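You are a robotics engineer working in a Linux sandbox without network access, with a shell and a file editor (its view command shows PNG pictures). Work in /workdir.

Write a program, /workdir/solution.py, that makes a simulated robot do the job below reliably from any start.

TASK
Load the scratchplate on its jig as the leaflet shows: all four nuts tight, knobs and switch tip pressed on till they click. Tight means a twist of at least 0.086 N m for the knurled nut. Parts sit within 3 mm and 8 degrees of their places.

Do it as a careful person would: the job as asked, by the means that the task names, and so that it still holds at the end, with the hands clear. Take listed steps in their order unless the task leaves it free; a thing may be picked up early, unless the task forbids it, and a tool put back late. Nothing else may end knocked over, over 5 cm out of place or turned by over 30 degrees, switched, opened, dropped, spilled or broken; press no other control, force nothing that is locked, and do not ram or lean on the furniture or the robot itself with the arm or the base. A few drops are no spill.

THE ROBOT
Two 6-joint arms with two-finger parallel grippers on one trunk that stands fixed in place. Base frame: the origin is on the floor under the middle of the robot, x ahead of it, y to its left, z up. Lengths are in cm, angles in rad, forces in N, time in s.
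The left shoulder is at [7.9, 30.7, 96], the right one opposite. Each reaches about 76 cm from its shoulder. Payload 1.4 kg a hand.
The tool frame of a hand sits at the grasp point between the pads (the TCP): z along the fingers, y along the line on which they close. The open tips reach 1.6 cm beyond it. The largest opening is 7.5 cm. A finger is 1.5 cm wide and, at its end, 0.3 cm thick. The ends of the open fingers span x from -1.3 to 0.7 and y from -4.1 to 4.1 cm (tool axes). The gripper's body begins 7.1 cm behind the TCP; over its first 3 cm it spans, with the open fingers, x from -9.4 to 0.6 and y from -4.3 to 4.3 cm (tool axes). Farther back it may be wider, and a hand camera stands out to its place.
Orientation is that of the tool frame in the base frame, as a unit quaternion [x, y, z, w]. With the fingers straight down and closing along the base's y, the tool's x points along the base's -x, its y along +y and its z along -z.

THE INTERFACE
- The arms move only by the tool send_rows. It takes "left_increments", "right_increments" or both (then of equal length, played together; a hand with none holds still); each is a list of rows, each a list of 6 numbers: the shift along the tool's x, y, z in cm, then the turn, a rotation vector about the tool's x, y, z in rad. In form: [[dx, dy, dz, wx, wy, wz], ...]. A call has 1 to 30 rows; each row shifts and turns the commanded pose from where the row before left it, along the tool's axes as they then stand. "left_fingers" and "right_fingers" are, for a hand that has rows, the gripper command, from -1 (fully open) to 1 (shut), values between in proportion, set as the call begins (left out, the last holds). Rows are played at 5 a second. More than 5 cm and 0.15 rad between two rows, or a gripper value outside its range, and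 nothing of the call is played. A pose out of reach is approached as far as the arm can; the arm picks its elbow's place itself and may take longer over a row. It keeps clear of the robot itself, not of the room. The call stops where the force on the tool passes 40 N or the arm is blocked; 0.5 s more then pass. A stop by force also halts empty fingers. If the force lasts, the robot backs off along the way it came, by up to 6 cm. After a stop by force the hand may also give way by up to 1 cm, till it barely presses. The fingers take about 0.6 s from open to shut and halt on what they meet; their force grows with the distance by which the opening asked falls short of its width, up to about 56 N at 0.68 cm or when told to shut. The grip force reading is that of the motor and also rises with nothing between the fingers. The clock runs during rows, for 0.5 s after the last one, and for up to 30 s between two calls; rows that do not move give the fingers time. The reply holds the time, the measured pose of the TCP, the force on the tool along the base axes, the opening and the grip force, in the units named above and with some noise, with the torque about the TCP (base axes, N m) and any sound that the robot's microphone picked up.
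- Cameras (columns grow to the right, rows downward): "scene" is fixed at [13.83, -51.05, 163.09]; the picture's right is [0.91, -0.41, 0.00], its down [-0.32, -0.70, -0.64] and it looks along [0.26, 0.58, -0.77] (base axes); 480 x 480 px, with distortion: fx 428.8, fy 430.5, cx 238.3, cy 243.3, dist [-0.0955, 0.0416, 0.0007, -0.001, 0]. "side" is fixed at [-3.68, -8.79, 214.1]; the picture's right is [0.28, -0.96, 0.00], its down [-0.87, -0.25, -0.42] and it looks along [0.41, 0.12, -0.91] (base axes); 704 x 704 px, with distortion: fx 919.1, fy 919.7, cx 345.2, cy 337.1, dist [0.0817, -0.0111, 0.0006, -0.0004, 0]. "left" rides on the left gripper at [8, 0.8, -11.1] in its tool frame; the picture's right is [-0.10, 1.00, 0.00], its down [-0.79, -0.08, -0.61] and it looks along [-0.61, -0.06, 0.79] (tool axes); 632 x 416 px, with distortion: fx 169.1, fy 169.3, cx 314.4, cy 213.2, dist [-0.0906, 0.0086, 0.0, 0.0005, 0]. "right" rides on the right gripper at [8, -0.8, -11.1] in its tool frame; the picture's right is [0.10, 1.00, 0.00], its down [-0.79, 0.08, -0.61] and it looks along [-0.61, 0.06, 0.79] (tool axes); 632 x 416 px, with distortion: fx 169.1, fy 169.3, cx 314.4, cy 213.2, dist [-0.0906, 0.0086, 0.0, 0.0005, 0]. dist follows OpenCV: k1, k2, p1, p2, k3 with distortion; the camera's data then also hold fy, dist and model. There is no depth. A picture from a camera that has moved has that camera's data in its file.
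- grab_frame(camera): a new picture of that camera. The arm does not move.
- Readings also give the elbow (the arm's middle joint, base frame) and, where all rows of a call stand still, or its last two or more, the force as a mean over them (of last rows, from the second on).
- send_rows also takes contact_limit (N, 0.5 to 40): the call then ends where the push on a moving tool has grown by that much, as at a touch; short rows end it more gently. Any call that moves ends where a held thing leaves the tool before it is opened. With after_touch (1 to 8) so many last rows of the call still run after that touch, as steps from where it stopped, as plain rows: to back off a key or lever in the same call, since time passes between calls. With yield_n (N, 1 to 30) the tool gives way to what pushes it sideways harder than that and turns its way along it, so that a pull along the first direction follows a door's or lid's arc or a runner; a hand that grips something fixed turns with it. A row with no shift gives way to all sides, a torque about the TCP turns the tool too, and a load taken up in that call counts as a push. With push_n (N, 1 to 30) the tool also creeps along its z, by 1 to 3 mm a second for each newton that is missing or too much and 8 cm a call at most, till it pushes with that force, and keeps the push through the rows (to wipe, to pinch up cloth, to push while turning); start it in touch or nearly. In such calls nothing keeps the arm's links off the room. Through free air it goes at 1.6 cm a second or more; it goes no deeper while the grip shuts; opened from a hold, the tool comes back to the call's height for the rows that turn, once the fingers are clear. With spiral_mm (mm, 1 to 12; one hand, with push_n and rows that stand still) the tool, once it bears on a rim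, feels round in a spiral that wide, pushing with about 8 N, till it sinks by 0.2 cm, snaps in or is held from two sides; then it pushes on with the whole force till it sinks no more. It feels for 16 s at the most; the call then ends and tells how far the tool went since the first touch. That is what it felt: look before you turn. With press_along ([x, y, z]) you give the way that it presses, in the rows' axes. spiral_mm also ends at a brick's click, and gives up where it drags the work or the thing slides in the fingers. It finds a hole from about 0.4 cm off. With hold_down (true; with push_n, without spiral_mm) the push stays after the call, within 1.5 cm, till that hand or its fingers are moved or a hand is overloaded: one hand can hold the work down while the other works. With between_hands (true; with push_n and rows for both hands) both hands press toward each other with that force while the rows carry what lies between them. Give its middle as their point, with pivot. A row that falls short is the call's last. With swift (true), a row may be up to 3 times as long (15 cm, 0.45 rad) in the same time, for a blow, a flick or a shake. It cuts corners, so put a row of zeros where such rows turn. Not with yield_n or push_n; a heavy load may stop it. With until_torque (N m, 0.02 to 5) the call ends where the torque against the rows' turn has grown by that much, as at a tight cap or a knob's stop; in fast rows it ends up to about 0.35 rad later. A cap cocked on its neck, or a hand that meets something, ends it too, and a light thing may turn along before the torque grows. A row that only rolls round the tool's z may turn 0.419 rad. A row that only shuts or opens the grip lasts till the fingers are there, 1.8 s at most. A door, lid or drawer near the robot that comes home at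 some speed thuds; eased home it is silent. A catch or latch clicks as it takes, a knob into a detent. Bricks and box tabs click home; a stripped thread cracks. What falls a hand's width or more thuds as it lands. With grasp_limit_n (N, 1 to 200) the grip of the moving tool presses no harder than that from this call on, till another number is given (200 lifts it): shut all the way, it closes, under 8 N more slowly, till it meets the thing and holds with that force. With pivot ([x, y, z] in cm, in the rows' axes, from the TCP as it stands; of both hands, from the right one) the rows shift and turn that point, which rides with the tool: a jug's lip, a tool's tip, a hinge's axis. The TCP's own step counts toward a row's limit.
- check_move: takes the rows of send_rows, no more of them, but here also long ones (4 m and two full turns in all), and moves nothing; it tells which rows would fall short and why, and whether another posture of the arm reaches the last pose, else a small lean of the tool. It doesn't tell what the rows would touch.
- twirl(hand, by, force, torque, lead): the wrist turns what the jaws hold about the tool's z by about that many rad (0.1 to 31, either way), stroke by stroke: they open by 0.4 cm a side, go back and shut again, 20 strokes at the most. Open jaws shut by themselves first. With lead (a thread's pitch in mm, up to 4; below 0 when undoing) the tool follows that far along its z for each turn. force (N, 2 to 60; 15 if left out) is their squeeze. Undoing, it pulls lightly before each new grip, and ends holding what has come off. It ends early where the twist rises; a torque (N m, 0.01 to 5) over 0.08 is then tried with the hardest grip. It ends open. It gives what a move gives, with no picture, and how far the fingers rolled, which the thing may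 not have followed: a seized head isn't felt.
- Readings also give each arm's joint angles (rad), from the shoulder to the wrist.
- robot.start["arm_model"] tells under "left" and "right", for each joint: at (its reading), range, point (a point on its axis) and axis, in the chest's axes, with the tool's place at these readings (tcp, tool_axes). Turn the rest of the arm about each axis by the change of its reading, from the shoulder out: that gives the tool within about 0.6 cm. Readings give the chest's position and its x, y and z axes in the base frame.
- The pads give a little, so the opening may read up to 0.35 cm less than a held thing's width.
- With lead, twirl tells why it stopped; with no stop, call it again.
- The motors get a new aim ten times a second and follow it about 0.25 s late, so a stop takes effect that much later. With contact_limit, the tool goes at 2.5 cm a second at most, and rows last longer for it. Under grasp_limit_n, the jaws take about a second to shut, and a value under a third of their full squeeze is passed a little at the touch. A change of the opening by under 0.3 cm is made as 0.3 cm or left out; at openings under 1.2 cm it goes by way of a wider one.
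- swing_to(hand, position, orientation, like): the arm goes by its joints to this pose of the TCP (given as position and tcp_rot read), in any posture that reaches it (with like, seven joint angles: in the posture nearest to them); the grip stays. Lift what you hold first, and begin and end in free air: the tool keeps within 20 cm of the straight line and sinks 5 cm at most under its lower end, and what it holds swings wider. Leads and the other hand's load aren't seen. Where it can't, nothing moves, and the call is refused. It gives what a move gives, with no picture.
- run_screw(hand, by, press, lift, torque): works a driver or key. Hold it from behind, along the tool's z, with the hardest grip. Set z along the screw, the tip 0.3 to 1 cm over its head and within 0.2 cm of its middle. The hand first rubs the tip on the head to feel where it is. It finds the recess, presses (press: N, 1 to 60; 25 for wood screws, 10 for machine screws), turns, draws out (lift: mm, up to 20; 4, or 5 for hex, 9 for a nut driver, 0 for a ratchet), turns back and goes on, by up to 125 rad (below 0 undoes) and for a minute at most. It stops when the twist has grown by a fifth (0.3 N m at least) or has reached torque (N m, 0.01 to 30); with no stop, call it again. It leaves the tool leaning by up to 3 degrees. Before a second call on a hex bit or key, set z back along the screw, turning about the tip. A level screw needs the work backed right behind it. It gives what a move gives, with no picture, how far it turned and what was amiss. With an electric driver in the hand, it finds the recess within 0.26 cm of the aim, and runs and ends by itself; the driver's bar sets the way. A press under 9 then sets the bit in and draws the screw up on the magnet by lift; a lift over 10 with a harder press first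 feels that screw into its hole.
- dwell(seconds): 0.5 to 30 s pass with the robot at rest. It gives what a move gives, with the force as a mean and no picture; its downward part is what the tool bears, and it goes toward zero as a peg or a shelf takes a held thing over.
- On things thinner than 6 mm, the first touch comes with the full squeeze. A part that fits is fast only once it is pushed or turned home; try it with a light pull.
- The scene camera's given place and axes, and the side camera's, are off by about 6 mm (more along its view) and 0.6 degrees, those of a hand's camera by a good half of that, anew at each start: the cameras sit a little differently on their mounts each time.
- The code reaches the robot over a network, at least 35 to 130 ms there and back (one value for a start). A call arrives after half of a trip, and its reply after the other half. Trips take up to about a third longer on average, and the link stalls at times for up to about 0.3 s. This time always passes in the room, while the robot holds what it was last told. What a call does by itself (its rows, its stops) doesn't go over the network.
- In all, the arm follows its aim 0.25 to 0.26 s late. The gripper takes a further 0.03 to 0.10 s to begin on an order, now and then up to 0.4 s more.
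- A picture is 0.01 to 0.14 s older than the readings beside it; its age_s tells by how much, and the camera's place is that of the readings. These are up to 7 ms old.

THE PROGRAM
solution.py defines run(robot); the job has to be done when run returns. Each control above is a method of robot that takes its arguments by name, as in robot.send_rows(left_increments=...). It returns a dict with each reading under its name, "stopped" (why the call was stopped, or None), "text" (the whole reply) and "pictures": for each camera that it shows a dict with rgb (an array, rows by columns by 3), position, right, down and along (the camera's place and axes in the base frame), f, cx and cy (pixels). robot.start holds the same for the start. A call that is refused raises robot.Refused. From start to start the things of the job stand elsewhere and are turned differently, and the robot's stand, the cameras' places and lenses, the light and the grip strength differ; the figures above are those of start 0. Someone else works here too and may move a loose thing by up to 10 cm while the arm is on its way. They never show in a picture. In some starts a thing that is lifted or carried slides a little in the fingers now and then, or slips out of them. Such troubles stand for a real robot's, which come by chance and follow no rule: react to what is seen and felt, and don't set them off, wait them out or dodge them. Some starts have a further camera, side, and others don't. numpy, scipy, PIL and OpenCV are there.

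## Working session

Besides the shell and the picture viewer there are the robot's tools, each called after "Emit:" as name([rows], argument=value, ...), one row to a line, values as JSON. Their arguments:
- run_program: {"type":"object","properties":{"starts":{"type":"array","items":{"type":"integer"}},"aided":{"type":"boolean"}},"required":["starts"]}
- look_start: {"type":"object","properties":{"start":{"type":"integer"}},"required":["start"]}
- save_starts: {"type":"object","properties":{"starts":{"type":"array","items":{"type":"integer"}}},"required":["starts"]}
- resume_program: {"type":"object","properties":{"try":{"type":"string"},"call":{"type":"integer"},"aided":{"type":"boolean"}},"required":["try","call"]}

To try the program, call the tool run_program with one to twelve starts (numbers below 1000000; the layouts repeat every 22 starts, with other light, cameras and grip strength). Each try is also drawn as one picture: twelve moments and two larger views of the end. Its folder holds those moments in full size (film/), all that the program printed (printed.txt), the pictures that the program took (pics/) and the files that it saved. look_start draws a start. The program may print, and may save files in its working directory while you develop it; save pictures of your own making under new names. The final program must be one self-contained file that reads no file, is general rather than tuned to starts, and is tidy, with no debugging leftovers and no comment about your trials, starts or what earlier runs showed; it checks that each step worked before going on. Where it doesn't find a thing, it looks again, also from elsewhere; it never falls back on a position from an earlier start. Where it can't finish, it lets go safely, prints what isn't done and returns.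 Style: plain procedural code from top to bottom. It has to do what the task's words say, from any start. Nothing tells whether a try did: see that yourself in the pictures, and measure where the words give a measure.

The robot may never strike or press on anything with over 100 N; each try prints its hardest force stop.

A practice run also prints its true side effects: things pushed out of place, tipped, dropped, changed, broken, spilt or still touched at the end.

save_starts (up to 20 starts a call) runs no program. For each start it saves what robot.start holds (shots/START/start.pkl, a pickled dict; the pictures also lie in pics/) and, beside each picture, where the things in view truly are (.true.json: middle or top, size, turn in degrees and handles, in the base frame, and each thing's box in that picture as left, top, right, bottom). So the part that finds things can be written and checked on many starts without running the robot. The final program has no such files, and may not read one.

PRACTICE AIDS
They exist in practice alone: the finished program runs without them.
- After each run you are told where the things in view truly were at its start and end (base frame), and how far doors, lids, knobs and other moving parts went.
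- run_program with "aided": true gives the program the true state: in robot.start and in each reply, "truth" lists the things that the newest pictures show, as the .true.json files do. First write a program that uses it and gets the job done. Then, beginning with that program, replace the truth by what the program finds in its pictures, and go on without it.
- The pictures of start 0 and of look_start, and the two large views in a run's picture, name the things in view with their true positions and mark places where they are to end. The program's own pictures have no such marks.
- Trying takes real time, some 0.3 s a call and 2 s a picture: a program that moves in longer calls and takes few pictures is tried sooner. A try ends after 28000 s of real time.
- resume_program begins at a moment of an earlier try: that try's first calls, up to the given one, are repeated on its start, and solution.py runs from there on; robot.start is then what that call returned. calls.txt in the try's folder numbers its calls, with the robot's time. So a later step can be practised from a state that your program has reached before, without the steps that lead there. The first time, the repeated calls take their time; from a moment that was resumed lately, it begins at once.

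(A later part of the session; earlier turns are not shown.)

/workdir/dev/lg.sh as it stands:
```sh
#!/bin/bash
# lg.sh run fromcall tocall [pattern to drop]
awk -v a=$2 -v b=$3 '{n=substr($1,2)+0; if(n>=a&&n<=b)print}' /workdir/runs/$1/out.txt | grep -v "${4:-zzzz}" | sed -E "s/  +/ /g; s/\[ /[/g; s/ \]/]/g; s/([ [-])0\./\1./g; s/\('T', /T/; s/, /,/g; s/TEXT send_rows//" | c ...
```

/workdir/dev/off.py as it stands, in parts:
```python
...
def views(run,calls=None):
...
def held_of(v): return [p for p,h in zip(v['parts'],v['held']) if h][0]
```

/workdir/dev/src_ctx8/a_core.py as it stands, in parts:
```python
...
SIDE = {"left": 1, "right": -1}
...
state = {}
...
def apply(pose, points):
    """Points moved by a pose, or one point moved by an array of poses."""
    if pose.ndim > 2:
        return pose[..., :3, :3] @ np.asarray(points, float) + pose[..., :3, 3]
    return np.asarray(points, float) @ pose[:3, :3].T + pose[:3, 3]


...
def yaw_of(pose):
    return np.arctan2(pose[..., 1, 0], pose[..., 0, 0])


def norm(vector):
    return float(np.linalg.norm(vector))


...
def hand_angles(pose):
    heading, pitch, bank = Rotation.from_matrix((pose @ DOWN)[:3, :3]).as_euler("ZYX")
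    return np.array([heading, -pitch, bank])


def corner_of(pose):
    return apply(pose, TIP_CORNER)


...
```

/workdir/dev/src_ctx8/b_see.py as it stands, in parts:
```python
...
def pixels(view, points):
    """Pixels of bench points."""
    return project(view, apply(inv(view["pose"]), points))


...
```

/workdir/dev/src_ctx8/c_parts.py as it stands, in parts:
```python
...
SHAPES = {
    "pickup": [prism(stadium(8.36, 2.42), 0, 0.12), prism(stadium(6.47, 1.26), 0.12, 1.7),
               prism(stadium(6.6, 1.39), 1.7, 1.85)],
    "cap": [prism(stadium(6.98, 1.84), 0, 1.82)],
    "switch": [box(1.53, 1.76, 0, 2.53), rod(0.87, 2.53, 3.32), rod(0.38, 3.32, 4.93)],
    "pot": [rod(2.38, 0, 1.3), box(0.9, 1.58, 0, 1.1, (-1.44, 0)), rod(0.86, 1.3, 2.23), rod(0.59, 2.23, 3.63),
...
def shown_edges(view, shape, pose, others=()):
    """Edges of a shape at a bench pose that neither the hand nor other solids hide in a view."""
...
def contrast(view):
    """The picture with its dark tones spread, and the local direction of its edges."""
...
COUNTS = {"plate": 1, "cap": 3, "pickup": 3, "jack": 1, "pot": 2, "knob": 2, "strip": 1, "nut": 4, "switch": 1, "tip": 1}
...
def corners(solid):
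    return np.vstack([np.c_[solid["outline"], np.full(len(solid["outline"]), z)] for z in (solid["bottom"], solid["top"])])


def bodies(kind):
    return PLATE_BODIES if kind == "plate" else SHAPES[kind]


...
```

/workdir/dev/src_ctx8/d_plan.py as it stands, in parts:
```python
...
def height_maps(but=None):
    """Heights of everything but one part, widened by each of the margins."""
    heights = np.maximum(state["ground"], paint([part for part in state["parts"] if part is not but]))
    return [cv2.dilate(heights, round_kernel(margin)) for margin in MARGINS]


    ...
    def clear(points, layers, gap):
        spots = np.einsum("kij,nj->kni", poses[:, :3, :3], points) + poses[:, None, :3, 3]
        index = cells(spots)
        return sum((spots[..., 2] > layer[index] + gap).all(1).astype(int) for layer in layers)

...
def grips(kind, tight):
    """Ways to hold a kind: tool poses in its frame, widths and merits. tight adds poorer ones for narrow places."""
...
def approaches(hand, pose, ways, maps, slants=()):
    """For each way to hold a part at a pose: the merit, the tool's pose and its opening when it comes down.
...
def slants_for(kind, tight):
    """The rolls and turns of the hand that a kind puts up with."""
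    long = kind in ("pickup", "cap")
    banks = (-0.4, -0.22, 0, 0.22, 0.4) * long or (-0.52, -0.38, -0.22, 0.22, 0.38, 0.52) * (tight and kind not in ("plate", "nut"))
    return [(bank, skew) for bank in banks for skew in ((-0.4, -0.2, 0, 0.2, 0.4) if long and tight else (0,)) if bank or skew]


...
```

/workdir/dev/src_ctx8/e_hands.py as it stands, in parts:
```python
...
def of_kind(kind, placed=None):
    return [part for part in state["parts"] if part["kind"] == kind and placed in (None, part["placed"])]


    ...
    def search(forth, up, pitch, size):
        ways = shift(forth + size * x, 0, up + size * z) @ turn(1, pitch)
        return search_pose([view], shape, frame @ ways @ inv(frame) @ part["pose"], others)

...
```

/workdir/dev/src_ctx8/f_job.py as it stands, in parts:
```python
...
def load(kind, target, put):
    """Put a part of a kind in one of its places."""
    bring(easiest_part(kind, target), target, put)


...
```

```bash
cd /workdir; cat > dev/w1.py <<'E'
import re,glob
for f in sorted(glob.glob('/workdir/runs/02[0-3]*/out.txt')+glob.glob('/workdir/runs/01[5-9]*/out.txt')):
    kind=None
    for l in open(f):
        m=re.search(r'\] pick (\w+)',l)
        if m: kind=m.group(1)
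        m=re.search(r'\[(\d+) .*  slid\? (\S+) (\S+) \[(.*?)\] \[(.*?)\] (.*)',l)
        if m and 'plate slid' not in l:
            b,a=float(m.group(2)),float(m.group(3))
            if a>b+0.09:
                d=[float(x) for x in m.group(4).split()];p=[float(x) for x in m.group(5).split()]
                print(f[14:25],m.group(1),kind,b,a,'d',round(d[0],2),round(d[2],2),round(d[4],2),'p',[round(x,2) for x in p],m.group(6).replace("('T', ",'').replace(' ',''))
E
python3 dev/w1.py; grep -c "slid?" runs/023*/out.txt; grep -h "DROP" runs/0*/out.txt | head -20
```

```text
019_start28 171 pickup 0.496 0.661 d 0.9 -0.9 0.0 p [2.41, 7.46, 3.7] [2.6,7.4],-91.0,1,[3.0,5.1])
019_start42 194 cap 0.352 0.461 d 0.3 -0.3 -0.0 p [2.38, 2.08, 5.19] [2.6,2.0],-90.0,1,[4.7,6.7])
019_start42 372 cap 0.326 0.452 d 0.82 -1.2 0.3 p [2.48, -3.7, 4.14] [2.7,-3.7],-89.0,3,[3.8,6.1])
019_start42 374 cap 0.222 0.315 d -0.97 0.38 -0.15 p [-18.01, -4.96, 0.65] [-18.7,-4.9],-90.0,15,[0.7,4.3])
020_start35 706 tip 0.367 0.465 d 0.97 -0.53 0.3 p [-17.51, -4.25, 1.13] None
020_start35 748 tip 0.188 0.294 d 0.68 -0.3 0.3 p [-4.65, 4.88, 7.32] None
020_start35 765 tip 0.108 0.238 d 0.6 -0.3 0.3 p [-4.97, 4.82, 6.15] None
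020_start35 787 tip 0.136 0.287 d 1.5 0.9 0.3 p [-4.77, 4.77, 7.29] None
020_start35 791 tip 0.054 0.485 d -0.9 -1.27 0.15 p [-17.36, -5.12, 1.09] None
020_start35 811 tip 0.161 0.306 d -0.3 0.3 0.3 p [-4.66, 4.73, 7.37] None
020_start35 813 tip 0.317 0.408 d 0.9 -0.15 -0.15 p [-17.97, -5.01, 0.59] None
020_start35 831 tip 0.146 0.328 d -0.3 0.3 0.3 p [-4.77, 4.69, 7.22] None
020_start35 833 tip 0.317 0.415 d 0.9 -0.23 -0.0 p [-17.84, -4.91, 0.71] None
020_start35 851 tip 0.193 0.384 d -0.3 0.3 0.3 p [-4.74, 4.72, 7.07] None
020_start35 853 tip 0.3 0.455 d 1.05 -0.38 0.0 p [-17.91, -4.95, 0.78] None
020_start35 871 tip 0.118 0.322 d -0.3 0.3 0.3 p [-4.82, 4.62, 7.3] None
020_start35 873 tip 0.253 0.394 d 0.9 -0.15 -0.0 p [-17.91, -4.84, 0.6] None
020_start35 891 tip 0.202 0.361 d -0.3 0.23 0.3 p [-4.69, 4.63, 7.27] None
020_start35 893 tip 0.332 0.424 d 0.9 -0.45 0.15 p [-18.03, -4.87, 0.57] None
020_start35 911 tip 0.154 0.36 d -0.3 0.23 0.3 p [-4.67, 4.67, 7.22] None
023_start44 254 jack 0.274 0.415 d 0.23 -1.5 -0.15 p [-3.65, -9.51, 3.89] [-3.0,-9.6],-90.0,17,[3.0,6.7])
023_start44 256 jack 0.202 0.389 d -0.45 0.75 -0.15 p [-17.94, -4.86, 0.96] [-18.3,-4.9],-90.0,10,[1.4,4.9])
023_start52 298 pot 0.267 0.424 d -0.9 -0.9 -0.3 p [-4.73, -4.83, 3.76] [-5.2,-4.7],-106.0,0,[3.7,7.4])
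023_start52 300 pot 0.151 0.275 d 0.68 0.3 0.15 p [-17.09, -6.98, 0.6] [-16.7,-7.7],-59.0,20,[0.7,5.4])
023_start57 194 pickup 0.353 0.66 d 0.15 -0.6 -0.0 p [2.46, 1.86, 3.76] [2.3,1.8],-90.0,1,[3.2,5.3])
023_start57 323 cap 0.264 0.457 d -1.43 -0.9 -0.3 p [2.53, 2.02, 5.28] [2.1,2.0],91.0,1,[5.0,6.9])
023_start57 325 cap 0.368 0.575 d 0.9 0.15 0.3 p [-17.9, -5.03, 0.7] [-17.1,-5.5],67.0,15,[0.0,3.6])
023_start57 360 cap 0.553 0.681 d 0.0 0.53 0.15 p [-18.09, -4.95, 0.54] [-18.2,-5.0],150.0,0,[0.7,2.5])
023_start64 734 nut 0.347 0.468 d 0.38 -0.75 -0.0 p [-4.88, -4.83, 7.06] [-5.0,-4.9],-40.0,0,[7.1,7.6])
runs/023_start44/out.txt:20
runs/023_start48/out.txt:33
runs/023_start49/out.txt:2
runs/023_start50/out.txt:7
runs/023_start52/out.txt:17
runs/023_start57/out.txt:23
runs/023_start62/out.txt:27
runs/023_start64/out.txt:33
[101 176s] DROPPED pickup [-21.052   4.734  11.577] ('T', [-23.4, 1.4], -39.0, 106, [-0.5, 2.4])
```

```bash
cd /workdir; cat dev/mock.py; cat dev/m18.py; ls shots; ls -d runs/*/ | wc -l; ls runs/*/state.pkl | tr '\n' ' '
```

```text
# logic test without physics or pictures: python3 dev/mock.py dev/eN.py run [run...]
exec(open('/workdir/dev/off.py').read())
import time,traceback,copy
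K={**pickle.load(open('dev/known0.pkl','rb')),**pickle.load(open('dev/known1.pkl','rb'))}
VERB=os.environ.get('V')
def note(*w):
    if VERB or str(w[0]).isupper(): print('   ',*[round(x,2) if isinstance(x,float) else x for x in w])
class Mock:
    class Refused(Exception): pass
    def __init__(s,start):
        s.start=start;s.r=dict(start);s.P={};s.n=0
        for h in SIDE:
            P=shift(start[h+'_position']);P[:3,:3]=Rotation.from_quat(start[h+'_tcp_rot']).as_matrix();s.P[h]=P
    def send_rows(s,**k):
        s.n+=1;s.r=dict(s.r,stopped=None,text='')
        for h in SIDE:
            for row in k.get(h+'_increments',[]):
                f=3 if k.get('swift') else 1;assert norm(row[:3])<=5*f and (norm(row[3:])<=0.15*f or norm(row[3:5])<1e-6),row
                s.P[h]=s.P[h]@to_pose(row);s.r['time_s']+=0.2
            if h+'_fingers' in k:
                w=(1-k[h+'_fingers'])*3.75;s.r[h+'_gripper_width']=w if w>0.01 else state.get('mock_width',0)
            s.r[h+'_position']=s.P[h][:3,3].copy();s.r[h+'_tcp_rot']=Rotation.from_matrix(s.P[h][:3,:3]).as_quat()
        s.r['time_s']+=0.7;return s.r
    def dwell(s,seconds): return s.r
def look(hand,steady=True):
    t=where(hand);carry(hand,t);state['pics']=state.get('pics',0)+1;state[hand]['sights']=[0]*9
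    return dict(tool=t,agree=0,fixed=True,hand=hand,pose=t@CAMERA_MOUNT[hand])
def pin_down(views,kind,pose,*a,**k): return pose,0.8,0.8
def fit_pose(views,shape,pose,*a,**k): return pose,0.9
def search_pose(views,shape,poses,*a,**k): return poses[len(poses)//2],0.9
def find_jig(): move('left',hand_pose((40,26,19),0,0.35));set_bench(BENCH)
def add_missing(*a,**k): state['parts']=copy.deepcopy(K[RUN]);return True
_mr=map_room
def map_room(v): _mr([v for v in views(RUN) if v['hand']=='left'])
_pick=pick
def pick(part,plan): state['mock_width']=plan['width']-0.1;return _pick(part,plan)
exec(open(sys.argv[1]).read())
if os.path.exists('dev/mock_extra.py'): exec(open('dev/mock_extra.py').read())
for n in sys.argv[2:]:
    RUN='008_start'+n;BENCH=views(RUN)[0]['bench'];st=pickle.load(open('shots/%d/start.pkl'%(int(n)%22),'rb'));r=Mock(st);t=time.time()
    print('==',n,BENCH[:2,3].round())
    try: main(r)
    except Exception: print(traceback.format_exc()[-600:])
    print('   calls',r.n,'pics',state.get('pics'),'robot %.0fs cpu %.0fs'%(r.r['time_s'],time.time()-t))
exec(open('/workdir/dev/mock.py').read().split("for n in sys.argv[2:]:")[0])
S=pickle.load(open('runs/019_start18/state.pkl','rb'));C0=sorted(glob.glob('runs/019_start18/ck*.pkl'));print(C0)
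V=views('019_start18');V=[v for v in V if v['hand']=='left'][:13]
P0=S['parts'];print([(p['kind'],p['placed'],p['pose'][:3,3].round(1).tolist()) for p in P0])
K['x']=P0;RUN='x';BENCH=V[0]['bench']
def map_room(v): _mr(V)
r=Mock(pickle.load(open('shots/18/start.pkl','rb')));main(r);print(r.n,r.r['time_s'])
0
1
10
11
12
13
14
15
16
17
18
19
2
20
21
3
4
5
6
7
8
9
64
runs/006_start0/state.pkl runs/006_start3/state.pkl runs/007_start0/state.pkl runs/007_start18/state.pkl runs/007_start3/state.pkl runs/008_start23/state.pkl runs/008_start24/state.pkl runs/008_start26/state.pkl runs/008_start27/state.pkl runs/008_start28/state.pkl runs/008_start30/state.pkl runs/008_start31/state.pkl runs/008_start32/state.pkl runs/008_start33/state.pkl runs/008_start35/state.pkl runs/008_start36/state.pkl runs/008_start43/state.pkl runs/009_start0/state.pkl runs/009_start26/state.pkl runs/009_start30/state.pkl runs/010_start0/state.pkl runs/010_start26/state.pkl runs/011_start27/state.pkl runs/011_start3/state.pkl runs/011_start30/state.pkl runs/011_start32/state.pkl runs/011_start35/state.pkl runs/011_start36/state.pkl runs/012_start35/state.pkl runs/013_start35/state.pkl runs/014_start35/state.pkl runs/015_start35/state.pkl runs/016_start35/state.pkl runs/017_start35/state.pkl runs/018_start35/state.pkl runs/019_start0/state.pkl runs/019_start18/state.pkl runs/019_start27/state.pkl runs/019_start28/state.pkl runs/019_start3/state.pkl runs/019_start30/state.pkl runs/019_start34/state.pkl runs/019_start42/state.pkl runs/020_start35/state.pkl runs/021_start35/state.pkl runs/022_start18/state.pkl runs/023_start44/state.pkl runs/023_start48/state.pkl runs/023_start49/state.pkl runs/023_start50/state.pkl runs/023_start52/state.pkl runs/023_start57/state.pkl runs/023_start62/state.pkl runs/023_start64/state.pkl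 
```

View /workdir/runs/023_start48/film.png

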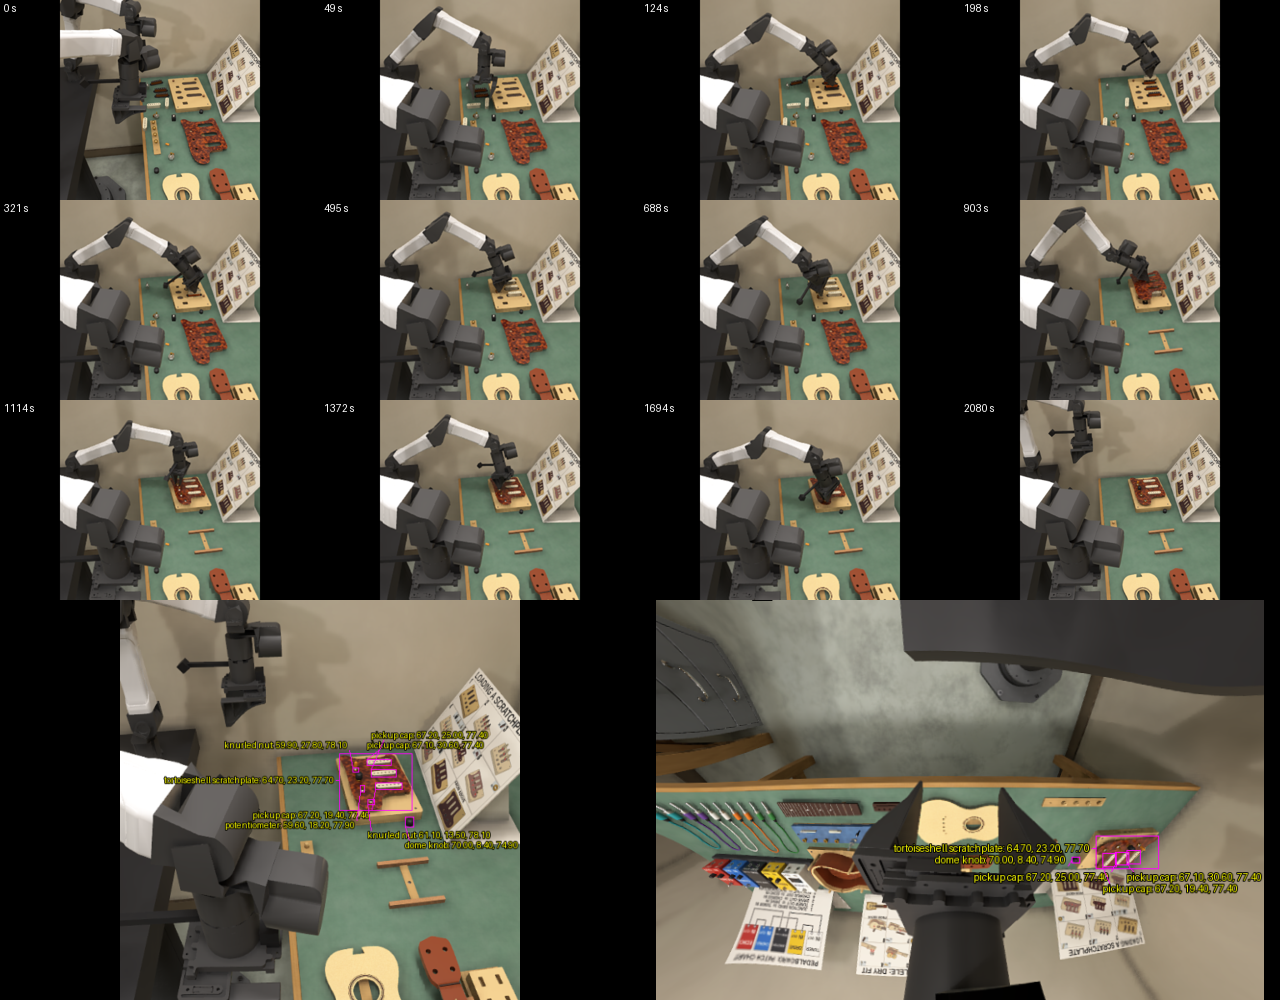

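```bash
cd /workdir; cat > dev/w2.py <<'E'
exec(open('dev/off.py').read())
def ck(run,c):
    state.clear();state.update(pickle.load(open(f'runs/{run}/ck{c}.pkl','rb')))
for run,c,kind in (('023_start48',993,'knob'),('023_start48',64,'knob'),('023_start50',192,'cap')):
    ck(run,c)
    part=max(of_kind(kind,False),key=lambda p:p['pose'][0,3]);print(run,c,part['pose'][:3,3],yaw_of(part['pose']),state['bench'][:2,3])
    maps=height_maps(part)
    print([(p['kind'],p['pose'][:2,3].round(1).tolist()) for p in state['parts'] if norm(p['pose'][:2,3]-part['pose'][:2,3])<14 and p is not part and not p['placed']])
    ways=grips(kind,True)
    for hand in SIDE:
      for slants in ([],[(b,0) for b in (-.22,.22)],[(b,0) for b in (-.38,.38)],slants_for(kind,True)):
        s,t,o=approaches(hand,part['pose'],ways,maps,slants);tot=s+ways[2]
        print(hand,len(slants),np.isfinite(tot).sum(),[(round(tot[k],1),hand_angles(part['pose']@t[k]).round(2).tolist(),corner_of(t[k]).round(1).tolist(),round(o[k],1)) for k in np.argsort(-tot)[:2] if np.isfinite(tot[k])])
E
python3 dev/w2.py; W=150 dev/lg.sh 023_start50 192 2000 "align" | head -30
```

```text
023_start48 993 [  3.526 -14.817   0.   ] -1.9290092751751037e-08 [64.952 23.504]
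[]
left 0 0 []
left 2 0 []
left 2 0 []
left 6 4 [(np.float64(-3.3), [-1.57, 0.43, 0.58], [0.2, 0.2, 1.2], np.float64(3.1)), (np.float64(-4.1), [-1.52, 0.34, 0.56], [0.2, 0.3, 1.1], np.float64(3.1))]
right 0 0 []
right 2 0 []
right 2 0 []
right 6 0 []
023_start48 64 [  3.526 -14.817   0.   ] -1.9290092751751037e-08 [64.952 23.504]
[]
left 0 0 []
left 2 0 []
left 2 0 []
left 6 5 [(np.float64(-3.3), [-1.57, 0.43, 0.58], [0.2, 0.2, 1.2], np.float64(3.1)), (np.float64(-4.1), [-1.37, 0.51, 0.61], [0.2, 0.2, 1.2], np.float64(3.1))]
right 0 0 []
right 2 0 []
right 2 0 []
right 6 0 []
023_start50 192 [  5.598 -15.397   0.   ] 2.753785813337138 [65.447 23.751]
[('tip', [-4.1, -16.7])]
left 0 0 []
left 2 0 []
left 2 1 [(np.float64(-8.5), [-0.72, 0.69, 0.5], [0.3, -0.2, 1.1], np.float64(2.6))]
left 24 12 [(np.float64(-5.5), [-1.14, 0.68, 0.52], [-0.1, -0.3, 1.4], np.float64(3.8)), (np.float64(-6.2), [-1.1, 0.64, 0.5], [-0.1, -0.3, 1.4], np.float64(3.8))]
right 0 0 []
right 2 0 []
right 2 0 []
right 24 0 []
[192 353s] sits? .492 .274 [.08 . .45 . -.129 .] T[2.4,2.0],90.0,0,[2.4,4.3])
[192 353s] CK cap
[192 353s] plan cap left True -6.25
[193 362s] pick cap left [-1.136 .679 .524]
[194 362s] fit .534 .33 [-.097 .042 -. . -. -.005] (77,89)
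[196 369s] lag [-.191 .166 -.21 .003 .015 -.001] width .0 1.84 19.5 T[7.1,-14.7],80.0,0,[.0,1.8])
[198 371s] plan cap left True -6.32
[199 377s] pick cap left [-1.14 .679 .524]
[200 377s] fit .112 .002 [.48 .712 . . . .054] (70,86)
[208 392s] real 413.336 cpu 46.4 rss 270
```

```bash
cd /workdir; cat > dev/w3.py <<'E'
import re,glob
for f in sorted(glob.glob('/workdir/runs/02[0-3]*/out.txt')+glob.glob('/workdir/runs/019*/out.txt')):
    cur=None
    for l in open(f):
        m=re.search(r'\] plan (.*)',l)
        if m: plan=m.group(1)
        m=re.search(r'\[(\d+) .*\] pick (\w+) (\w+) \[(.*)\]',l)
        if m: cur=(m.group(1),[round(float(x),2) for x in m.group(4).split()])
        m=re.search(r'lag \[(.*?)\] width (\S+) (\S+)',l)
        if m and cur:
            w,p=float(m.group(2)),float(m.group(3));bad=not -0.45<w-p<0.2
            if abs(cur[1][2])>0.1 or bad or float(plan.split()[-1])<-3: print(f[14:25],cur[0],plan,cur[1],w,p,'BAD'*bad,m.group(1).split()[:3])
            cur=None
E
python3 dev/w3.py; for s in 23 24 26 27 28 30 31 32 33 35 36 43; do V=1 python3 dev/mock.py dev/empty.py $s | grep -A1 "==\|plan" | grep "==\|plan\|pick" | awk '/==/{printf "\n%s ",$0} /plan/{p=$2" "$3" "$4" "$5; m=$5} / pick /{b=$NF; sub(/\]/,"",b); if(m<-3.2|| b>0.1|| b<-0.1) printf "| %s b=%s ",p,b}' ; done
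```

```text
019_start42 96 pickup left False -3.172 [-0.22, 0.09, 0.4] 1.45 1.39  ['0.062', '-0.081', '-0.343']
023_start44 155 cap left False -5.094 [0.13, 0.7, -0.0] 6.94 6.98  ['-0.008', '-0.043', '0.037']
023_start48 1003 knob left True -3.34 [-1.57, 0.43, 0.58] 0.0 1.9 BAD ['-0.359', '0.013', '-0.41']
023_start49 161 pickup left True -0.96 [0.9, 0.6, -0.0] 1.9 1.39 BAD ['-0.233', '-0.008', '-0.11']
023_start49 167 pickup left True -0.96 [0.86, 0.6, -0.0] 1.87 1.39 BAD ['-0.099', '0.079', '-0.045']
023_start49 219 pickup left True -0.96 [0.82, 0.6, -0.0] 1.89 1.39 BAD ['-0.125', '0.011', '-0.056']
023_start49 226 pickup left True -0.96 [0.74, 0.6, -0.0] 1.87 1.39 BAD ['-0.07', '0.006', '-0.029']
023_start49 278 pickup left True -0.96 [0.72, 0.6, -0.0] 1.86 1.39 BAD ['-0.041', '0.017', '-0.131']
023_start49 284 pickup left True -0.96 [0.62, 0.6, -0.0] 1.95 1.39 BAD ['-0.2', '-0.028', '-0.186']
023_start49 340 pickup left True -0.983 [0.6, 0.6, -0.0] 1.89 1.39 BAD ['-0.077', '-0.082', '0.026']
023_start49 346 pickup left True -1.017 [0.59, 0.6, -0.0] 2.02 1.39 BAD ['-0.109', '0.113', '-0.037']
023_start49 383 pickup left True -0.28 [0.5, 0.5, -0.0] 1.87 1.39 BAD ['-0.128', '0.039', '0.053']
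023_start49 390 pickup left True -0.28 [0.47, 0.5, -0.0] 1.92 1.39 BAD ['-0.083', '0.144', '-0.028']
023_start49 424 pickup left True -0.28 [0.39, 0.5, -0.0] 1.94 1.39 BAD ['-0.133', '-0.022', '-0.125']
023_start49 430 pickup left True -0.28 [0.31, 0.5, -0.0] 1.97 1.39 BAD ['-0.183', '0.065', '-0.159']
023_start50 193 cap left True -6.25 [-1.14, 0.68, 0.52] 0.0 1.84 BAD ['-0.191', '0.166', '-0.21']
023_start64 244 pickup left False -3.172 [-0.22, 0.09, 0.4] 1.43 1.39  ['0.086', '-0.189', '-0.422']

== 23 [65. 23.] | pickup left True -0.44 b= | 60 plan pickup left b= | 85 plan pickup left b=0.505 | 110 plan cap left b= | 137 plan cap left b= | 165 plan cap left b= | 192 plan pot left b= | 222 plan pot right b= | pot left True -0.28 b= | 294 plan jack left b= | 319 plan switch left b= | 348 plan plate right b= | plate left True -1.21 b= | 428 plan nut left b= | 503 plan nut left b= | 580 plan nut left b= | 658 plan nut left b= | tip left False -3.2 b= | tip left False -0.91 b= | tip left True -0.28 b= | 848 plan knob left b= | 878 plan knob left b= 
== 24 [64. 23.] | pickup left True -0.44 b= | 58 plan pickup left b= | pickup left True -0.44 b= | 108 plan pickup left b= | pickup left True -1.56 b= | 167 plan cap left b= | 198 plan cap left b= | 227 plan cap left b= | 257 plan pot right b= | pot left True -0.2 b= | 331 plan pot left b= | 359 plan jack left b= | 390 plan switch left b= | 418 plan plate right b= | plate left True -1.43 b= | 499 plan nut left b= | 574 plan nut left b= | 654 plan nut left b= | 729 plan nut left b= | tip left False -0.23 b= | tip left True -0.2 b= | 888 plan knob left b= | 919 plan knob left b= 
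== 26 [65. 23.] | pickup left True -0.44 b= | 59 plan pickup left b= | 85 plan pickup left b= | 112 plan cap left b= | 143 plan cap left b= | 178 plan cap left b= | 211 plan pot left b= | 236 plan pot left b= | 265 plan jack left b= | 294 plan switch left b= | 325 plan plate right b= | plate left True -1.11 b= | 415 plan nut left b= | 494 plan nut left b= | 571 plan nut left b= | 647 plan nut left b= | tip left False -0.23 b= | tip left True -0.2 b= | 828 plan knob left b= | 861 plan knob left b=0.578 
== 27 [60. 23.] | pickup left True -0.28 b= | 57 plan pickup left b= | 88 plan pickup left b= | 120 plan cap left b= | 146 plan cap left b= | 175 plan cap left b= | 203 plan pot left b= | 235 plan pot left b= | pot left True -0.12 b= | 287 plan jack left b= | 312 plan switch left b= | 340 plan plate left b= | 392 plan nut left b= | 470 plan nut left b= | 548 plan nut left b= | 625 plan nut left b= | tip right False -1.78 b= | tip left False -0.23 b= | tip left True -0.12 b= | 849 plan knob left b= | 881 plan knob left b= 
== 28 [65. 23.] | pickup left True -0.44 b= | 58 plan pickup left b= | 91 plan pickup left b= | 118 plan cap left b= | 146 plan cap left b= | 173 plan cap left b=0.524 | 201 plan pot left b= | 227 plan pot left b= | 255 plan jack left b= | 283 plan switch left b= | 313 plan plate right b= | plate left True -1.34 b= | 402 plan nut left b= | 476 plan nut left b= | 552 plan nut left b= | 628 plan nut left b= | tip left False -2.75 b= | tip left False -0.83 b= | tip left True -0.2 b= | 803 plan knob left b= | 834 plan knob left b= 
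== 30 [50. 28.] | pickup left True -0.04 b= | 59 plan pickup left b= | 88 plan pickup left b= | 121 plan cap left b= | 150 plan cap left b= | 176 plan cap left b= | 208 plan pot left b= | 232 plan pot left b= | 256 plan jack left b= | 282 plan switch left b= | 308 plan plate left b= | 361 plan nut left b= | 437 plan nut left b= | 514 plan nut left b= | 593 plan nut left b= | tip left False -1.73 b= | tip left False -0.23 b= | tip left True -0.04 b= | 782 plan knob left b= | 821 plan knob left b= 
== 31 [65. 27.] | pickup left True -0.44 b= | 62 plan pickup left b= | 88 plan pickup left b= | 122 plan cap left b= | 151 plan cap left b= | 179 plan cap left b= | 209 plan pot left b= | 235 plan pot left b= | pot left True -0.2 b= | 285 plan jack left b= | 314 plan switch left b= | 347 plan plate left b= | 399 plan nut left b= | 474 plan nut left b= | 551 plan nut left b= | 627 plan nut left b= | tip left False -2.17 b= | tip left False -0.68 b= | tip left True -0.23 b= | 804 plan knob left b= | 835 plan knob left b= 
== 32 [54. 29.] | pickup left True -0.12 b= | 57 plan pickup left b= | 82 plan pickup left b= | 107 plan cap left b= | 137 plan cap left b= | 165 plan cap left b=0.473 | 195 plan pot left b= | 222 plan pot left b= | 254 plan jack left b= | 282 plan switch left b= | 309 plan plate left b= | 362 plan nut left b= | 438 plan nut left b= | 516 plan nut left b= | 592 plan nut left b= | tip left False -1.73 b= | tip left False -0.23 b= | tip left True -0.04 b= | 773 plan knob left b= | 810 plan knob left b= 
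== 33 [65. 23.] | pickup left True -0.44 b= | 57 plan pickup left b= | 83 plan pickup left b= | 109 plan cap left b= | 139 plan cap left b= | 168 plan cap left b= | 196 plan pot left b= | 221 plan pot left b= | 250 plan jack left b= | 276 plan switch left b= | 303 plan plate right b= | plate left True -1.56 b= | 395 plan nut left b= | 472 plan nut left b= | 549 plan nut left b= | 626 plan nut left b= | tip left False -0.33 b= | tip left True -0.2 b= | 768 plan knob left b= | 799 plan knob left b= 
== 35 [64. 22.] | pickup left True -0.44 b= | 57 plan pickup left b= | 84 plan pickup left b= | 116 plan cap left b= | 145 plan cap left b= | 176 plan cap left b= | cap left True -1.14 b= | 235 plan pot left b= | 263 plan pot right b= | pot left True -0.2 b= | 331 plan jack right b= | jack left True -0.32 b= | 391 plan switch left b= | 418 plan plate right b= | plate left True -1.35 b= | 499 plan nut left b= | 574 plan nut left b= | 649 plan nut left b= | 725 plan nut left b= | tip left False -2.2 b= | tip left False -0.7 b= | tip left True -0.2 b= | 908 plan knob left b= | 940 plan knob left b= 
== 36 [55. 23.] | pickup left True -0.12 b= | 59 plan pickup left b= | 91 plan pickup left b= | 120 plan cap left b= | 145 plan cap left b= | 172 plan cap left b= | 198 plan pot left b= | 225 plan pot left b= | 263 plan jack left b= | 297 plan switch left b= | 325 plan plate left b= | 379 plan nut left b= | 455 plan nut left b= | 532 plan nut left b= | 608 plan nut left b= | tip left False -0.68 b= | tip left True -0.04 b= | 768 plan knob left b= | 804 plan knob left b= 
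== 43 [59. 23.] | pickup left True -0.28 b= | 57 plan pickup left b= | 82 plan pickup left b=0.449 | 112 plan cap left b= | 141 plan cap left b= | 168 plan cap left b= | 200 plan pot right b= | pot left True -0.04 b= | 275 plan pot right b= | pot left True -0.04 b= | 333 plan jack left b= | 360 plan switch left b= | 389 plan plate left b= | 441 plan nut left b= | 517 plan nut left b= | 595 plan nut left b= | 673 plan nut left b= | tip left False -0.23 b= | tip left True -0.04 b= | 841 plan knob left b= | 873 plan knob left b= 
```

```bash
cd /workdir; cat > dev/w4.py <<'E'
exec(open('dev/off.py').read())
import re
def silhouette(view,part):
    mask=np.zeros(view['hidden'].shape,np.uint8)
    for solid in bodies(part['kind']):
        spots=pixels(view,apply(part['pose'],corners(solid)))
        cv2.fillConvexPoly(mask,cv2.convexHull(np.round(spots*16).astype(np.int32)),1,shift=4)
    return cv2.dilate(mask,np.ones((3,3),np.uint8))
def own(view,part):
    # pixels of the part that the hand does not hide
    mask=np.zeros(view['hidden'].shape,np.uint8)
    rows=shown_edges(view,SHAPES[part['kind']],part['pose'])
    for q in pixels(view,apply(part['pose'],rows[:,0])): cv2.circle(mask,tuple(np.round(q).astype(int)),2,1,-1)
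    return mask
out=[]
for run in sorted(os.path.basename(os.path.dirname(f)) for f in glob.glob('runs/023*/views.pks')+glob.glob('runs/019*/views.pk*')):
    txt=open(f'runs/{run}/out.txt').read()
    held={int(x) for x in re.findall(r'\[(\d+) \S+   held',txt)};sl={int(a):(float(b),float(c)) for a,b,c in re.findall(r'\[(\d+) \S+   slid\? (\S+) (\S+)',txt)}
    V=views(run,held|set(sl));ref=None
    if not V or 'parts' not in V[0]: print('skip',run);continue
    for v in V:
        if v['call'] in held: ref=v;first=True
        elif ref is not None and any(v['held']):
            p=held_of(v)
            if p['kind'] in('plate',): continue
            if first:
                m=(silhouette(v,p)&(cv2.dilate(v['hidden'],np.ones((3,3),np.uint8))==0))|own(v,p)&silhouette(v,p);first=False
            ys,xs=np.nonzero(m);R=14
            if not len(ys): continue
            A=contrast(ref)[1][ys,xs];G=np.pad(contrast(v)[1],((R,R),(R,R),(0,0)))
            S=np.array([[(A*G[ys+R+a,xs+R+b]).sum() for b in range(-R,R+1)] for a in range(-R,R+1)])/(A*A).sum()
            k=np.unravel_index(np.argmax(S),S.shape)
            out.append((run,v['call'],p['kind'],S[R,R],S.max(),k[0]-R,k[1]-R,sl[v['call']],len(ys)))
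            for key in('tones','grain','solids'): v.pop(key,None)
pickle.dump(out,open('dev/w4.pkl','wb'))
for kind in COUNTS:
    o=[x for x in out if x[2]==kind and x[5]==0==x[6]]
    if o: print(kind,len(o),np.percentile([x[3] for x in o],[0,10,50]).round(2),int(np.median([x[8] for x in o])))
for x in out:
    if x[5] or x[6] or x[7][1]>x[7][0]+0.12 or x[3]<0.45: print(x[0],x[1],x[2],round(x[3],2),round(x[4],2),x[5],x[6],x[7])
E
python3 dev/w4.py
```

```text
skip 019_start0
skip 019_start18
skip 019_start27
skip 019_start28
skip 019_start3
skip 019_start30
skip 019_start34
skip 019_start42
cap 21 [0.47 0.5  0.64] 1339
pickup 43 [0.62 0.74 0.86] 1370
jack 9 [0.34 0.51 0.63] 998
pot 34 [0.5  0.61 0.73] 1051
knob 2 [0.63 0.64 0.67] 526
nut 6 [0.63 0.69 0.77] 253
023_start44 161 cap 0.73 0.74 0 1 (0.71, 0.712)
023_start44 209 pot 0.45 0.48 -12 -1 (0.345, 0.355)
023_start44 254 jack 0.34 0.34 0 0 (0.274, 0.415)
023_start44 256 jack 0.28 0.35 -12 -1 (0.202, 0.389)
023_start44 290 switch 0.19 0.28 -2 1 (0.402, 0.425)
023_start44 336 nut 0.71 0.74 0 1 (0.41, 0.476)
023_start44 405 nut 0.54 0.54 0 1 (0.391, 0.403)
023_start44 464 nut 0.65 0.66 -1 1 (0.268, 0.356)
023_start44 524 nut 0.62 0.64 1 -1 (0.486, 0.505)
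023_start44 681 knob 0.65 0.67 0 -1 (0.411, 0.431)
023_start48 363 pot 0.64 0.64 1 0 (0.392, 0.404)
023_start48 470 switch 0.63 0.65 0 -1 (0.401, 0.4)
023_start49 51 pickup 0.76 0.86 -1 0 (0.621, 0.629)
023_start50 176 cap 0.55 0.63 -1 0 (0.439, 0.496)
023_start52 234 pot 0.61 0.66 0 -1 (0.312, 0.368)
023_start52 246 pot 0.59 0.63 0 -1 (0.3, 0.346)
023_start52 257 pot 0.6 0.64 0 -1 (0.29, 0.342)
023_start52 298 pot 0.58 0.59 -1 0 (0.267, 0.424)
023_start52 300 pot 0.61 0.61 0 0 (0.151, 0.275)
023_start52 313 pot 0.74 0.74 0 -1 (0.395, 0.395)
023_start57 112 pickup 0.62 0.77 -2 0 (0.598, 0.651)
023_start57 120 pickup 0.58 0.67 -2 0 (0.476, 0.516)
023_start57 194 pickup 0.43 0.85 -7 0 (0.353, 0.66)
023_start57 197 pickup 0.43 0.74 -7 -1 (0.531, 0.531)
023_start57 323 cap 0.43 0.46 -3 0 (0.264, 0.457)
023_start57 325 cap 0.5 0.61 -3 0 (0.368, 0.575)
023_start57 340 cap 0.47 0.51 -1 0 (0.391, 0.425)
023_start57 360 cap 0.85 0.85 0 0 (0.553, 0.681)
023_start62 50 pickup 0.49 0.79 -2 0 (0.654, 0.654)
023_start62 58 pickup 0.59 0.83 -2 0 (0.673, 0.676)
023_start62 70 pickup 0.58 0.85 -2 0 (0.684, 0.687)
023_start62 80 pickup 0.64 0.77 -1 0 (0.622, 0.677)
023_start62 92 pickup 0.6 0.81 -2 0 (0.644, 0.645)
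023_start62 104 pickup 0.62 0.81 -2 0 (0.657, 0.66)
023_start62 119 pickup 0.7 0.8 -1 0 (0.635, 0.67)
023_start62 129 pickup 0.63 0.71 -1 0 (0.46, 0.483)
023_start62 338 pot 0.51 0.51 -1 0 (0.281, 0.318)
023_start62 356 pot 0.5 0.56 -1 0 (0.291, 0.324)
023_start62 368 pot 0.47 0.53 1 0 (0.273, 0.318)
023_start62 379 pot 0.44 0.48 1 -1 (0.25, 0.318)
023_start62 391 pot 0.33 0.36 1 0 (0.213, 0.264)
023_start62 423 pot 0.57 0.59 -1 -1 (0.296, 0.305)
023_start64 262 pickup 0.72 0.8 -2 0 (0.569, 0.578)
023_start64 377 pot 0.55 0.56 0 -1 (0.317, 0.336)
023_start64 421 jack 0.6 0.6 -1 0 (0.45, 0.494)
023_start64 468 jack 0.83 0.87 -1 0 (0.465, 0.476)
023_start64 489 switch 0.58 0.61 1 0 (0.314, 0.326)
023_start64 597 nut 0.79 0.79 -1 1 (0.413, 0.479)
023_start64 734 nut 0.61 0.67 -2 -1 (0.347, 0.468)
```

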